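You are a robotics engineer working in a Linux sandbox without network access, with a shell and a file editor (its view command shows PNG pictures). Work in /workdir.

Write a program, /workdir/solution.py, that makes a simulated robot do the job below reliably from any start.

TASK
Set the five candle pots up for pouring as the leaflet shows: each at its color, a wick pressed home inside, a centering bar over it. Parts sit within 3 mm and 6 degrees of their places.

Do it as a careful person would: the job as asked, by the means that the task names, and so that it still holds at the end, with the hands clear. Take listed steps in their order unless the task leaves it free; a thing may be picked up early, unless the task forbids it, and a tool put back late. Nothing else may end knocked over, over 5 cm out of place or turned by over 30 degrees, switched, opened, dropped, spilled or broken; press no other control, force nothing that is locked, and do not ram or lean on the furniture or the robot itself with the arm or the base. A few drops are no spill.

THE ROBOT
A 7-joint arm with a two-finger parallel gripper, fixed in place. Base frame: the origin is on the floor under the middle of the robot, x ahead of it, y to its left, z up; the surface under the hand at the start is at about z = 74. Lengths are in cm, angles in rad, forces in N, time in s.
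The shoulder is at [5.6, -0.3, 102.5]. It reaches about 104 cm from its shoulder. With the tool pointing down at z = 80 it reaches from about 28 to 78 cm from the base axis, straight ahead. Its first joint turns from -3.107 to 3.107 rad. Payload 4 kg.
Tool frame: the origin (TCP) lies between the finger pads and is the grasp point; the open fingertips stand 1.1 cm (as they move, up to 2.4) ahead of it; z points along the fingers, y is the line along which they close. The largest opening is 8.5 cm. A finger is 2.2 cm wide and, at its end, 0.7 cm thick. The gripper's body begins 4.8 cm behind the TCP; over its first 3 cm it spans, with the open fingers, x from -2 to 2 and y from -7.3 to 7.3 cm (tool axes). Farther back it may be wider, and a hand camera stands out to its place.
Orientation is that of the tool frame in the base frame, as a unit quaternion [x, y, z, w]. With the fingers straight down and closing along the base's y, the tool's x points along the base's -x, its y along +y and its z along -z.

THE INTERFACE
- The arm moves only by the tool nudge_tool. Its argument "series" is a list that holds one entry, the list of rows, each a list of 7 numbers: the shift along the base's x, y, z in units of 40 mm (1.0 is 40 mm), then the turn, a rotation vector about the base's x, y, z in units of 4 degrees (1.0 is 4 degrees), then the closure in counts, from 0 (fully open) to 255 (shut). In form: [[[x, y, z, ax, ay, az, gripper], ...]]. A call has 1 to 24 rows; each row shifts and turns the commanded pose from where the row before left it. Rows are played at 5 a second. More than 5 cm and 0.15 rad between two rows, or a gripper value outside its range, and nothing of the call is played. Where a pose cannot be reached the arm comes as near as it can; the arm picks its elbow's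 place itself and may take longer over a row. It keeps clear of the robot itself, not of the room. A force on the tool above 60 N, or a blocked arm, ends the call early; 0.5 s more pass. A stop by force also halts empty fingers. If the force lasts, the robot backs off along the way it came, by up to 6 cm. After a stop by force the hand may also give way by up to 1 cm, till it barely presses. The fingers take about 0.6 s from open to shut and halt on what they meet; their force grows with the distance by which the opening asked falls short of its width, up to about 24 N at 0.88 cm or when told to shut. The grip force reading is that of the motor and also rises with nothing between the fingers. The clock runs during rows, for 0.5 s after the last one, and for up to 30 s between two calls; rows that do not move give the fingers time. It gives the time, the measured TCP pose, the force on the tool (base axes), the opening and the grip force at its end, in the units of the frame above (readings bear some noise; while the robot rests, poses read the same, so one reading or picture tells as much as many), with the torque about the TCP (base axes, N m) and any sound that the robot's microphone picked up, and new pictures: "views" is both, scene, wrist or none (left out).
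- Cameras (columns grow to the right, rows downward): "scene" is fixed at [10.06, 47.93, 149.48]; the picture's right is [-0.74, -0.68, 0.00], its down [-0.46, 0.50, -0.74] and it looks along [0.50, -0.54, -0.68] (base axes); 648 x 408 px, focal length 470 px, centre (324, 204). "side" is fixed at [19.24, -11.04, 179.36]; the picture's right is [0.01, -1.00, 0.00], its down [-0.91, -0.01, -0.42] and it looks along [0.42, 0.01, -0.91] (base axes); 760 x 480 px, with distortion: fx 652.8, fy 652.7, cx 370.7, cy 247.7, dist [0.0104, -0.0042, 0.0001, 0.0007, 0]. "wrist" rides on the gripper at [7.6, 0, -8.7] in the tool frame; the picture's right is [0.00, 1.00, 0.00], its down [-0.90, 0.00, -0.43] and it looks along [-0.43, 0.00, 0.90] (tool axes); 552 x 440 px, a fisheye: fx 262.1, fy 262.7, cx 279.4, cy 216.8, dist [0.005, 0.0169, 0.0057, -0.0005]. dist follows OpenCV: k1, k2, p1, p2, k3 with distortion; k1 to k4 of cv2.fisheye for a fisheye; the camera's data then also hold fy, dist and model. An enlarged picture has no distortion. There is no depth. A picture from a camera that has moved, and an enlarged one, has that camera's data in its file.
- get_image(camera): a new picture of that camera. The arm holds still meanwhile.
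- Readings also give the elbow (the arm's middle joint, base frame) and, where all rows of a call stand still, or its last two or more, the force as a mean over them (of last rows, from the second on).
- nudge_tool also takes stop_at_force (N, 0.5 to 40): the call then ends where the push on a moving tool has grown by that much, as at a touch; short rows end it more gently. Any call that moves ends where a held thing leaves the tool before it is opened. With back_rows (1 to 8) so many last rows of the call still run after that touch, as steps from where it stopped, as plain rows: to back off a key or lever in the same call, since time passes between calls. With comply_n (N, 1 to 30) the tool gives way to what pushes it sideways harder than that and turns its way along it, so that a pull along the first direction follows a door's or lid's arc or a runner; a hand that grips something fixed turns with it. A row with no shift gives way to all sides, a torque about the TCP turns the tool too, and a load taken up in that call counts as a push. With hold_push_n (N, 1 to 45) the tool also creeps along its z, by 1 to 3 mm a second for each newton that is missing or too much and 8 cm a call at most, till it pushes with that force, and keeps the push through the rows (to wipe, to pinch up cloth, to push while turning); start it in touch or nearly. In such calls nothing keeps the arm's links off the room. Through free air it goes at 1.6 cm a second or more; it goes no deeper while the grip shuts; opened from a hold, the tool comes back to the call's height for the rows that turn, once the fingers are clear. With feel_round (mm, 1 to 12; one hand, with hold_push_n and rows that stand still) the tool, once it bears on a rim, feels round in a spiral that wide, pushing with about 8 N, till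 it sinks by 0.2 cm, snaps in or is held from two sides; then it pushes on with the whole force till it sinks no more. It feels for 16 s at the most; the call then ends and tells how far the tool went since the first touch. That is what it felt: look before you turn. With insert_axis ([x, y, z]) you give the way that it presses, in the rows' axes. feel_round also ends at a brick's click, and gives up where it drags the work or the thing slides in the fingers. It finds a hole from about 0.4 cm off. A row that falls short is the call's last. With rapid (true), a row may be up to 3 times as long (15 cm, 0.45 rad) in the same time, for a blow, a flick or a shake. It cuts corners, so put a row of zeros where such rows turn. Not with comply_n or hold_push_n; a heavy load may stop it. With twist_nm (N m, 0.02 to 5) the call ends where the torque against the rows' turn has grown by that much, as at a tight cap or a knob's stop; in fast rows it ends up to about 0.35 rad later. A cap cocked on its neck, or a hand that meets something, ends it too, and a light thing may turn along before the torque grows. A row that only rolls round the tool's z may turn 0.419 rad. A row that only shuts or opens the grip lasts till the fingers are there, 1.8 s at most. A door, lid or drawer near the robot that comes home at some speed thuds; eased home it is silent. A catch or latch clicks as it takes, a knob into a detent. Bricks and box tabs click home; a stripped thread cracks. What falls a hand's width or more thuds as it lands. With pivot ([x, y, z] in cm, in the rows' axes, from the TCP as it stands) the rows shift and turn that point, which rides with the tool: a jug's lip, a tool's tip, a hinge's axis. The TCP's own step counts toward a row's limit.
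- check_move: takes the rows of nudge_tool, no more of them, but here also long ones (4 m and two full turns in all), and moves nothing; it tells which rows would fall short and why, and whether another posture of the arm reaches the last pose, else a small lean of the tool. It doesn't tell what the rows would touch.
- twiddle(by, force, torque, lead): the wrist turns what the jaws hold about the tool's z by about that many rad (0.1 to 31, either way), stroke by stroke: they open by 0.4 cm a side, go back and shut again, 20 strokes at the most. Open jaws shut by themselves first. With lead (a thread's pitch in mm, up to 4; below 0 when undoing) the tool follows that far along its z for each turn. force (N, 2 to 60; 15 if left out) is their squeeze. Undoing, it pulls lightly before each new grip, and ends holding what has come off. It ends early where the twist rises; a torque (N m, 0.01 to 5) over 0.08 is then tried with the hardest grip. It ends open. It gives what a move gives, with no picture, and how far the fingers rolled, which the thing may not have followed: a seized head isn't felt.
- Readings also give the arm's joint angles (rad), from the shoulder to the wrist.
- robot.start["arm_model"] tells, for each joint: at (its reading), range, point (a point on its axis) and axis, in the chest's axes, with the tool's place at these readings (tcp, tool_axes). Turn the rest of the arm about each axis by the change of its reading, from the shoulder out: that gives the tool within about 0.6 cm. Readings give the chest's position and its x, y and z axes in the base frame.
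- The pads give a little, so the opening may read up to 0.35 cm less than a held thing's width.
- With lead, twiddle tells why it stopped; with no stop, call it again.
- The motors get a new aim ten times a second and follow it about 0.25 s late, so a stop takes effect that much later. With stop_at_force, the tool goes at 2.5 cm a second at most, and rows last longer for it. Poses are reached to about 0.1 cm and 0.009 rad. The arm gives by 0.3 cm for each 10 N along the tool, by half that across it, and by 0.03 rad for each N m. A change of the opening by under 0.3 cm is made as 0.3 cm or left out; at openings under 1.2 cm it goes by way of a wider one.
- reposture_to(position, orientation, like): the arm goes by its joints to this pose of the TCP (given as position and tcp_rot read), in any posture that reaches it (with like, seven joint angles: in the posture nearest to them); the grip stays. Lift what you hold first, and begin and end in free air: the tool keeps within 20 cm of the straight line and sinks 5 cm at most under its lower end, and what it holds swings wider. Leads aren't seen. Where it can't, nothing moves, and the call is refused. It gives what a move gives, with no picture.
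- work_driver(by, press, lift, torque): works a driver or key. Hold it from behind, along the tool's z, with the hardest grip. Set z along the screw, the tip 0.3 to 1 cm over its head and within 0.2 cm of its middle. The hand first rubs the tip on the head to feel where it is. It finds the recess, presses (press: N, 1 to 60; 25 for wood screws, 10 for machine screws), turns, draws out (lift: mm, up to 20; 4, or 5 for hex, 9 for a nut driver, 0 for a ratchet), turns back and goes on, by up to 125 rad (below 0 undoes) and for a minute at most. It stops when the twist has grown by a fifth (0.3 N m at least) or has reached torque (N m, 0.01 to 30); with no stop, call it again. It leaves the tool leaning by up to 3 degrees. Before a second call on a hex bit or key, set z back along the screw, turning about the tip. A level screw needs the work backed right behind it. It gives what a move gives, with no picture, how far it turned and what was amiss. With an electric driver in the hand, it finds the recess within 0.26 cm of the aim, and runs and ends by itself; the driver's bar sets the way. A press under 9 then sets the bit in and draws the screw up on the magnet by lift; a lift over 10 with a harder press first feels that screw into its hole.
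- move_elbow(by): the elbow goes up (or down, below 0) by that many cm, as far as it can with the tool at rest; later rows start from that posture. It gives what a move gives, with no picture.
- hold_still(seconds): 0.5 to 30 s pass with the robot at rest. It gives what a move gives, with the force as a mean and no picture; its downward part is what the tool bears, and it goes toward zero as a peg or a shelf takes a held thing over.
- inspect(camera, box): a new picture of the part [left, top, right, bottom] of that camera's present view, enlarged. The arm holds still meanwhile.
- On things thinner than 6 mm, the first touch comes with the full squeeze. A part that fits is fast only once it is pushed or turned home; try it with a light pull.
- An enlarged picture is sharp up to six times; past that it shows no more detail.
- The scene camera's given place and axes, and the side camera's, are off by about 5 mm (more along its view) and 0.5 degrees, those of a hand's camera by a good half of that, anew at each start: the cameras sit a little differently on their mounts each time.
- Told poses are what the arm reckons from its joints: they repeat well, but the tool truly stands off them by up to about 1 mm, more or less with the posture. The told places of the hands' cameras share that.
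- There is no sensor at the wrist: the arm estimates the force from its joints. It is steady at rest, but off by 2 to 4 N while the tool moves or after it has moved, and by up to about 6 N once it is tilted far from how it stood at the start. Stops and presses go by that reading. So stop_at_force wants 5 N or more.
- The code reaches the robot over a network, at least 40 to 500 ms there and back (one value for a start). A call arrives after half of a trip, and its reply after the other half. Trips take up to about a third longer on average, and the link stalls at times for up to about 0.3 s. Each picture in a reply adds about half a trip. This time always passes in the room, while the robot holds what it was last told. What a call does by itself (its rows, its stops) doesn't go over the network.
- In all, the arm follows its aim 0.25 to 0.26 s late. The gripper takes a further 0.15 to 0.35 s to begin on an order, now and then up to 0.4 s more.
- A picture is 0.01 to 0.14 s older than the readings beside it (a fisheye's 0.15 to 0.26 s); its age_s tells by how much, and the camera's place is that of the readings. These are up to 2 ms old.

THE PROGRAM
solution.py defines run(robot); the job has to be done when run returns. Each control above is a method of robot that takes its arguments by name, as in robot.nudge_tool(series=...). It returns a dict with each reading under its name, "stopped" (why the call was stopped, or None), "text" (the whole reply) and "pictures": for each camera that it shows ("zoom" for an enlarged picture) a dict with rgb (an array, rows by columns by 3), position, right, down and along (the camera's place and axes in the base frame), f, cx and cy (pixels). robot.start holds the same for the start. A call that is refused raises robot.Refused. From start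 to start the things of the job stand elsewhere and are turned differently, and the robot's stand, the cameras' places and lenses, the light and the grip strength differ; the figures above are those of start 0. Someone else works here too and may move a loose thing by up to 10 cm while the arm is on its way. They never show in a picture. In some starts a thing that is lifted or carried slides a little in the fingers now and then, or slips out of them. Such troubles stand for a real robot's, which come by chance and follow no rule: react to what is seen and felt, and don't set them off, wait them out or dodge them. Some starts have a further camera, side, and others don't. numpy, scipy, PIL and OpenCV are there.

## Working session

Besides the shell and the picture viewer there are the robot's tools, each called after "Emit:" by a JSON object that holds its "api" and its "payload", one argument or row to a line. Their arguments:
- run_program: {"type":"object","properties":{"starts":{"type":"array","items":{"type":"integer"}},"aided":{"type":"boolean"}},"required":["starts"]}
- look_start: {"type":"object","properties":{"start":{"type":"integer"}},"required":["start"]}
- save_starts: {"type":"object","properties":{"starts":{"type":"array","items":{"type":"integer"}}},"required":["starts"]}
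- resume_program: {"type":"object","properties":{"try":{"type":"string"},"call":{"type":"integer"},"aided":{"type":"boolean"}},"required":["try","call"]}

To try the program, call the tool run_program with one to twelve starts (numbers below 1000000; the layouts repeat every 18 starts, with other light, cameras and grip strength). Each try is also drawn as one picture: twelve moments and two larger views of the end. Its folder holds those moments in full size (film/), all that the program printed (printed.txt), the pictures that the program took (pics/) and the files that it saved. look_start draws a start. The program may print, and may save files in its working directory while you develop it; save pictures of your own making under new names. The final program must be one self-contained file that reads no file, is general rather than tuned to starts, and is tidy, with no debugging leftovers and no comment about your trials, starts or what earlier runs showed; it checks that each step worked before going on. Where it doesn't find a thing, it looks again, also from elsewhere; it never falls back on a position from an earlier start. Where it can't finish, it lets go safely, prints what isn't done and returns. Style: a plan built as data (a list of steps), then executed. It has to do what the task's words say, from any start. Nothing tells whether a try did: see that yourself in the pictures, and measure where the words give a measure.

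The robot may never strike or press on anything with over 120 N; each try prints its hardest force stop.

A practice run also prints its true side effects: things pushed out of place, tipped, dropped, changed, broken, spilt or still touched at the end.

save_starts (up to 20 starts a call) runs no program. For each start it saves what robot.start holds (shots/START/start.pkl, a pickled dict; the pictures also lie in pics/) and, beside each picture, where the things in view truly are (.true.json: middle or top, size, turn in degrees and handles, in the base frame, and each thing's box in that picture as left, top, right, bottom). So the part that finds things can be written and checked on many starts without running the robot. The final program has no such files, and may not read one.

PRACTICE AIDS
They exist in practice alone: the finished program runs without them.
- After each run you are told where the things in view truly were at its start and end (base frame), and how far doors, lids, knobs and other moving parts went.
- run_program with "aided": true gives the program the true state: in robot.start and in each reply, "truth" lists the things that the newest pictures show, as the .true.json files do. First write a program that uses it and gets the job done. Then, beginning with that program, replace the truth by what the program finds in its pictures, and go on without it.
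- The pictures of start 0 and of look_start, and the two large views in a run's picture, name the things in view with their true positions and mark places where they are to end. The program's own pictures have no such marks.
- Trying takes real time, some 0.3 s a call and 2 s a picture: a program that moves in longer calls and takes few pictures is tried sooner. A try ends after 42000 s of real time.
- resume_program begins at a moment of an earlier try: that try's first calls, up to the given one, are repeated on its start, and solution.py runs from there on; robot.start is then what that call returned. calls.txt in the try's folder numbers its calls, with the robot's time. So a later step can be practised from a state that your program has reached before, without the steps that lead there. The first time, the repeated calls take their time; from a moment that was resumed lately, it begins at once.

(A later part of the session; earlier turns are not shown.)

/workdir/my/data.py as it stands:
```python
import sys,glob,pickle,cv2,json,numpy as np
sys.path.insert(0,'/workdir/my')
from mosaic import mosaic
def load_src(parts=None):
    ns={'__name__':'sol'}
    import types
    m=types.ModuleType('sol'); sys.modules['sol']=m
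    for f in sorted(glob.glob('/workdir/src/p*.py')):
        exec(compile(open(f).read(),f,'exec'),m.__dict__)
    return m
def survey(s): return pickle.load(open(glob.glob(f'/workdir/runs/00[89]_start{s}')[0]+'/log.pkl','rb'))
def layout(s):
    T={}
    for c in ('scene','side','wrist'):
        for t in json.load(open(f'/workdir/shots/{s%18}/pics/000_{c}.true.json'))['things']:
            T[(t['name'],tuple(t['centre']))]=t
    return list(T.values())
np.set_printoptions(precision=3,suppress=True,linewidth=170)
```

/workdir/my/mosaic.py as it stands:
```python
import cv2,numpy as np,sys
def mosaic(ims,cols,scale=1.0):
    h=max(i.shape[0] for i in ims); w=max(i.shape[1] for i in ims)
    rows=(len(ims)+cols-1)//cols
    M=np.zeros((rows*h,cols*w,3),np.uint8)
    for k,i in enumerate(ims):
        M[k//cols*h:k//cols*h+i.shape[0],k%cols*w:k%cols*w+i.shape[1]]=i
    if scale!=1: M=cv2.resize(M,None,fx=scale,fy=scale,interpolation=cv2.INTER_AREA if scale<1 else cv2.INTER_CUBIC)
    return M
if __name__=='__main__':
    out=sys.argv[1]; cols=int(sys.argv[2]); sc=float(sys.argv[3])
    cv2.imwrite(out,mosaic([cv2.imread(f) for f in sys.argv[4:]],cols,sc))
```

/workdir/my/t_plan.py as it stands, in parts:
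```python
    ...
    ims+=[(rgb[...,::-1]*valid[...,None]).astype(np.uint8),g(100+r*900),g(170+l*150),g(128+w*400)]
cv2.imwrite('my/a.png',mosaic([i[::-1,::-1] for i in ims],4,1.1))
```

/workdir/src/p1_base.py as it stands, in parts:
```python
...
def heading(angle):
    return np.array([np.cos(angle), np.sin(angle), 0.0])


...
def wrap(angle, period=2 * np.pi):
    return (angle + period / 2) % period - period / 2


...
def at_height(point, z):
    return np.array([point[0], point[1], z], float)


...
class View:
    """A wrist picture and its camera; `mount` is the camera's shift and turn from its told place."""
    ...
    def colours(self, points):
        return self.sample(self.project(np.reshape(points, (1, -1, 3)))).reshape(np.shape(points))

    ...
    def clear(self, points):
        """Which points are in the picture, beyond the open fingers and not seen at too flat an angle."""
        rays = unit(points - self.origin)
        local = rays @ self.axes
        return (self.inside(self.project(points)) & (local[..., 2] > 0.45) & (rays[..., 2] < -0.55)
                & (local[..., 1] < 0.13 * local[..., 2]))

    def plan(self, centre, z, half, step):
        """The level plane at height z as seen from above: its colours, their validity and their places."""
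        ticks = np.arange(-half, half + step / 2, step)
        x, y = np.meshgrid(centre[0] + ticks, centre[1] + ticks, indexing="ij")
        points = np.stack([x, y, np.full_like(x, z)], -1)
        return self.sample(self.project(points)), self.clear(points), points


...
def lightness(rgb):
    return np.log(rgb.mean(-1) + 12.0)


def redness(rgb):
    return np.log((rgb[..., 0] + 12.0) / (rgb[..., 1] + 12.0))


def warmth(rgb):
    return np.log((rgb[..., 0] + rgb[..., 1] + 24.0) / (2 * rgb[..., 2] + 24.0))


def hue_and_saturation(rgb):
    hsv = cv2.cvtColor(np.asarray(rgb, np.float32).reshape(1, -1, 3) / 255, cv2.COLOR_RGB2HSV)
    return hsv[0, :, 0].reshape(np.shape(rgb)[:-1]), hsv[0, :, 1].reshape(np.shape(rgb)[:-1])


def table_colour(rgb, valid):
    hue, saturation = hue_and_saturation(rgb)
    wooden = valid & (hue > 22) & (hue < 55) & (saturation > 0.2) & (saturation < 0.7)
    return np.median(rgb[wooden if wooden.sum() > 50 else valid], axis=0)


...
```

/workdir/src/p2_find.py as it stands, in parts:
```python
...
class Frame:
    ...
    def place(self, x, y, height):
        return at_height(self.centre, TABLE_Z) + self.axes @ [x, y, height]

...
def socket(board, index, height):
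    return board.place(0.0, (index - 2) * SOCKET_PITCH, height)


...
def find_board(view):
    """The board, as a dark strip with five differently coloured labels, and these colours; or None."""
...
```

```bash
cd /workdir && cat > my/t_col.py <<'E'
import sys,time; sys.path.insert(0,'my')
from data import *
import matplotlib; matplotlib.use('Agg'); import matplotlib.pyplot as plt
m=load_src()
fig,ax=plt.subplots(2,3,figsize=(17,10)); ax=ax.ravel()
C=dict(red='r',cream='gray',teal='c',yellow='y',blue='b',sock='k')
rays=np.array([m.heading(a) for a in np.arange(24)*np.pi/12])
for s in range(18,36):
    L=survey(s); V=[m.View(e['pic'],np.zeros(6)) for e in L]; T=layout(s)
    b,cols=m.find_board(V[0])
    for v in V:
        rgb,valid,pts=v.plan(v.origin,80.2,34,0.5); tb=m.table_colour(rgb,valid)
        ax[5].plot(m.redness(tb),m.warmth(tb),'k.')
        for t in T:
            if 'pot' not in t['name']: continue
            p=m.at_height(t['centre'],80.2); c=C[t['name'].split()[0]]
            if not v.clear(p+2.8*rays).all(): continue
            i=np.median(v.colours(p+2.0*rays),0)
            h,sat=m.hue_and_saturation(i[None]); ax[0].plot(h,sat,'.',color=c)
            ax[1].plot(m.redness(i)-m.redness(tb),m.warmth(i)-m.warmth(tb),'.',color=c)
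            ax[2].plot(m.lightness(i)-m.lightness(tb),m.warmth(i)-m.warmth(tb),'.',color=c)
        for k in range(5):
            p=m.socket(b,k,2.05)
            if v.clear(p+2.8*rays).all():
                i=np.median(v.colours(p+2.0*rays),0)
                ax[1].plot(m.redness(i)-m.redness(tb),m.warmth(i)-m.warmth(tb),'.',color='k'); ax[2].plot(m.lightness(i)-m.lightness(tb),m.warmth(i)-m.warmth(tb),'.',color='k')
            p=b.place(-4.14,(k-2)*8.4,2.05)
            if v.clear(p[None]).all():
                i=v.colours(p[None])[0]; h,sat=m.hue_and_saturation(i[None]); ax[3].plot(h,sat,'.',color=C[cols[k]])
                ax[4].plot(m.redness(i)-m.redness(tb),m.warmth(i)-m.warmth(tb),'.',color=C[cols[k]])
for a,t in zip(ax,['inner hs','inner red/warm','inner light/warm','label hs','label red/warm','table']): a.set_title(t); a.grid()
plt.tight_layout(); plt.savefig('my/a.png',dpi=80)
E
python my/t_col.py 2>&1 | tail -3
```

```text
    import matplotlib; matplotlib.use('Agg'); import matplotlib.pyplot as plt
    ^^^^^^^^^^^^^^^^^
ModuleNotFoundError: No module named 'matplotlib'
```

View /workdir/my/a.png

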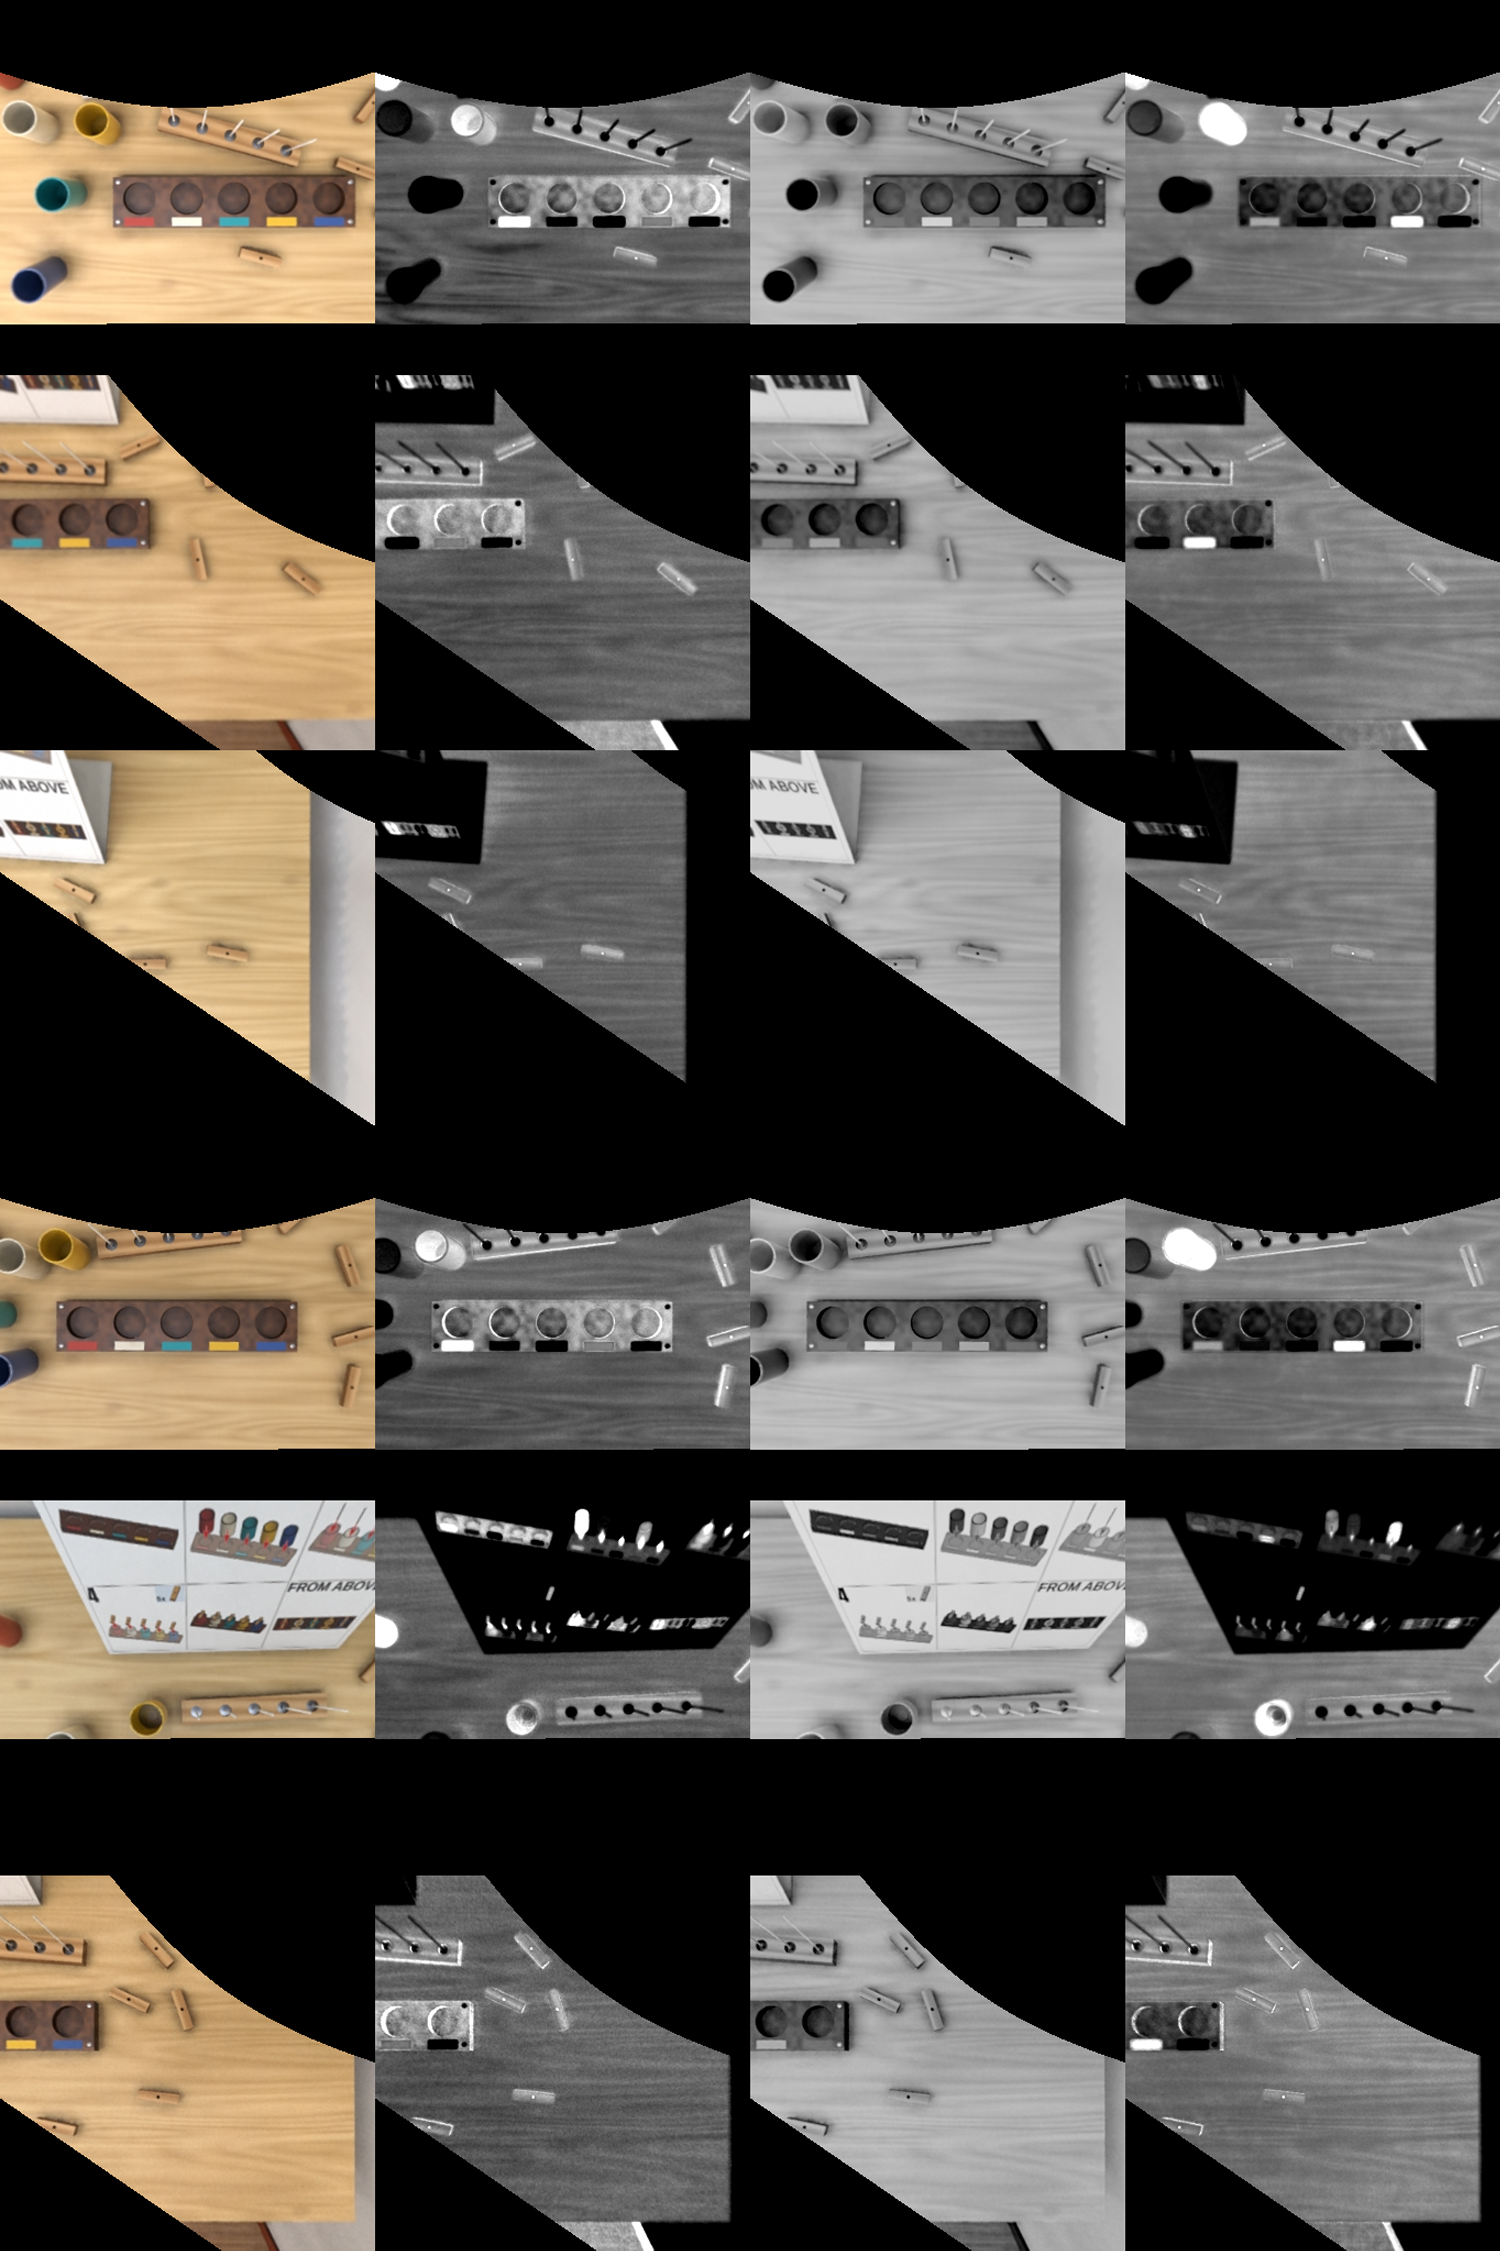

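```bash
cd /workdir && cat > my/t_col.py <<'E'
import sys,time,collections; sys.path.insert(0,'my')
from data import *
m=load_src()
D=collections.defaultdict(list)
rays=np.array([m.heading(a) for a in np.arange(24)*np.pi/12])
def add(k,i,tb):
    h,sat=m.hue_and_saturation(i[None]); D[k].append([m.wrap(h[0]-150,360)+150,sat[0],m.redness(i)-m.redness(tb),m.warmth(i)-m.warmth(tb),m.lightness(i)-m.lightness(tb)])
for s in range(18,36):
    L=survey(s); V=[m.View(e['pic'],np.zeros(6)) for e in L]; T=layout(s)
    b,cols=m.find_board(V[0])
    for v in V:
        rgb,valid,pts=v.plan(v.origin,80.2,34,0.5); tb=m.table_colour(rgb,valid); add('table',tb,np.ones(3)*128)
        for t in T:
            if 'pot' not in t['name']: continue
            p=m.at_height(t['centre'],80.2)
            if v.clear(p+2.8*rays).all(): add('in '+t['name'].split()[0],np.median(v.colours(p+2.0*rays),0),tb)
        for k in range(5):
            p=m.socket(b,k,2.05)
            if v.clear(p+2.8*rays).all(): add('socket',np.median(v.colours(p+2.0*rays),0),tb)
            p=b.place(-4.14,(k-2)*8.4,2.05)
            if v.clear(p[None]).all(): add('lab '+cols[k],v.colours(p[None])[0],tb)
print('hue sat red warm light: 1%,50%,99%')
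for k in sorted(D): print('%-11s'%k,' | '.join('%6.2f %6.2f %6.2f'%tuple(q) for q in np.percentile(D[k],[1,50,99],axis=0).T))
E
python my/t_col.py 2>&1 | tail -30
```

```text
hue sat red warm light: 1%,50%,99%
in blue     218.27 222.27 229.42 |   0.31   0.61   0.75 |  -0.62  -0.47  -0.26 |  -1.13  -0.99  -0.67 |  -1.50  -1.18  -0.61
in cream     30.66  36.58  47.98 |   0.11   0.26   0.31 |  -0.12  -0.09  -0.05 |  -0.25  -0.19  -0.15 |  -0.60  -0.40  -0.22
in red        3.13   5.03  14.38 |   0.48   0.80   0.88 |   0.27   0.87   0.96 |   0.02   0.43   0.55 |  -1.44  -1.21  -0.49
in teal     181.07 184.51 191.62 |   0.44   0.85   0.95 |  -1.66  -1.41  -0.60 |  -0.96  -0.89  -0.64 |  -1.35  -1.12  -0.72
in yellow    35.18  39.40  44.80 |   0.60   0.89   0.96 |   0.02   0.14   0.20 |   0.24   1.10   1.33 |  -0.91  -0.75  -0.35
lab blue    219.93 221.59 223.26 |   0.51   0.56   0.61 |  -0.49  -0.46  -0.43 |  -0.99  -0.97  -0.93 |  -0.54  -0.44  -0.35
lab cream    18.57  39.67  67.58 |   0.01   0.12   0.19 |  -0.18  -0.14  -0.13 |  -0.36  -0.31  -0.27 |   0.19   0.27   0.35
lab red       1.02   3.14   5.05 |   0.54   0.61   0.68 |   0.54   0.57   0.67 |   0.07   0.11   0.22 |  -0.50  -0.35  -0.27
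lab teal    181.99 185.78 189.38 |   0.60   0.65   0.73 |  -1.19  -1.04  -0.96 |  -0.85  -0.81  -0.77 |  -0.40  -0.27  -0.18
lab yellow   41.02  43.14  47.82 |   0.65   0.72   0.77 |  -0.01   0.03   0.05 |   0.54   0.66   0.76 |  -0.17  -0.06   0.02
socket       -0.25  16.60  21.90 |   0.12   0.33   0.49 |  -0.04   0.05   0.13 |  -0.30  -0.18  -0.03 |  -1.25  -0.91  -0.68
table        32.88  34.17  37.60 |   0.35   0.41   0.46 |   0.13   0.18   0.22 |   0.33   0.41   0.47 |  -0.03   0.24   0.43
```

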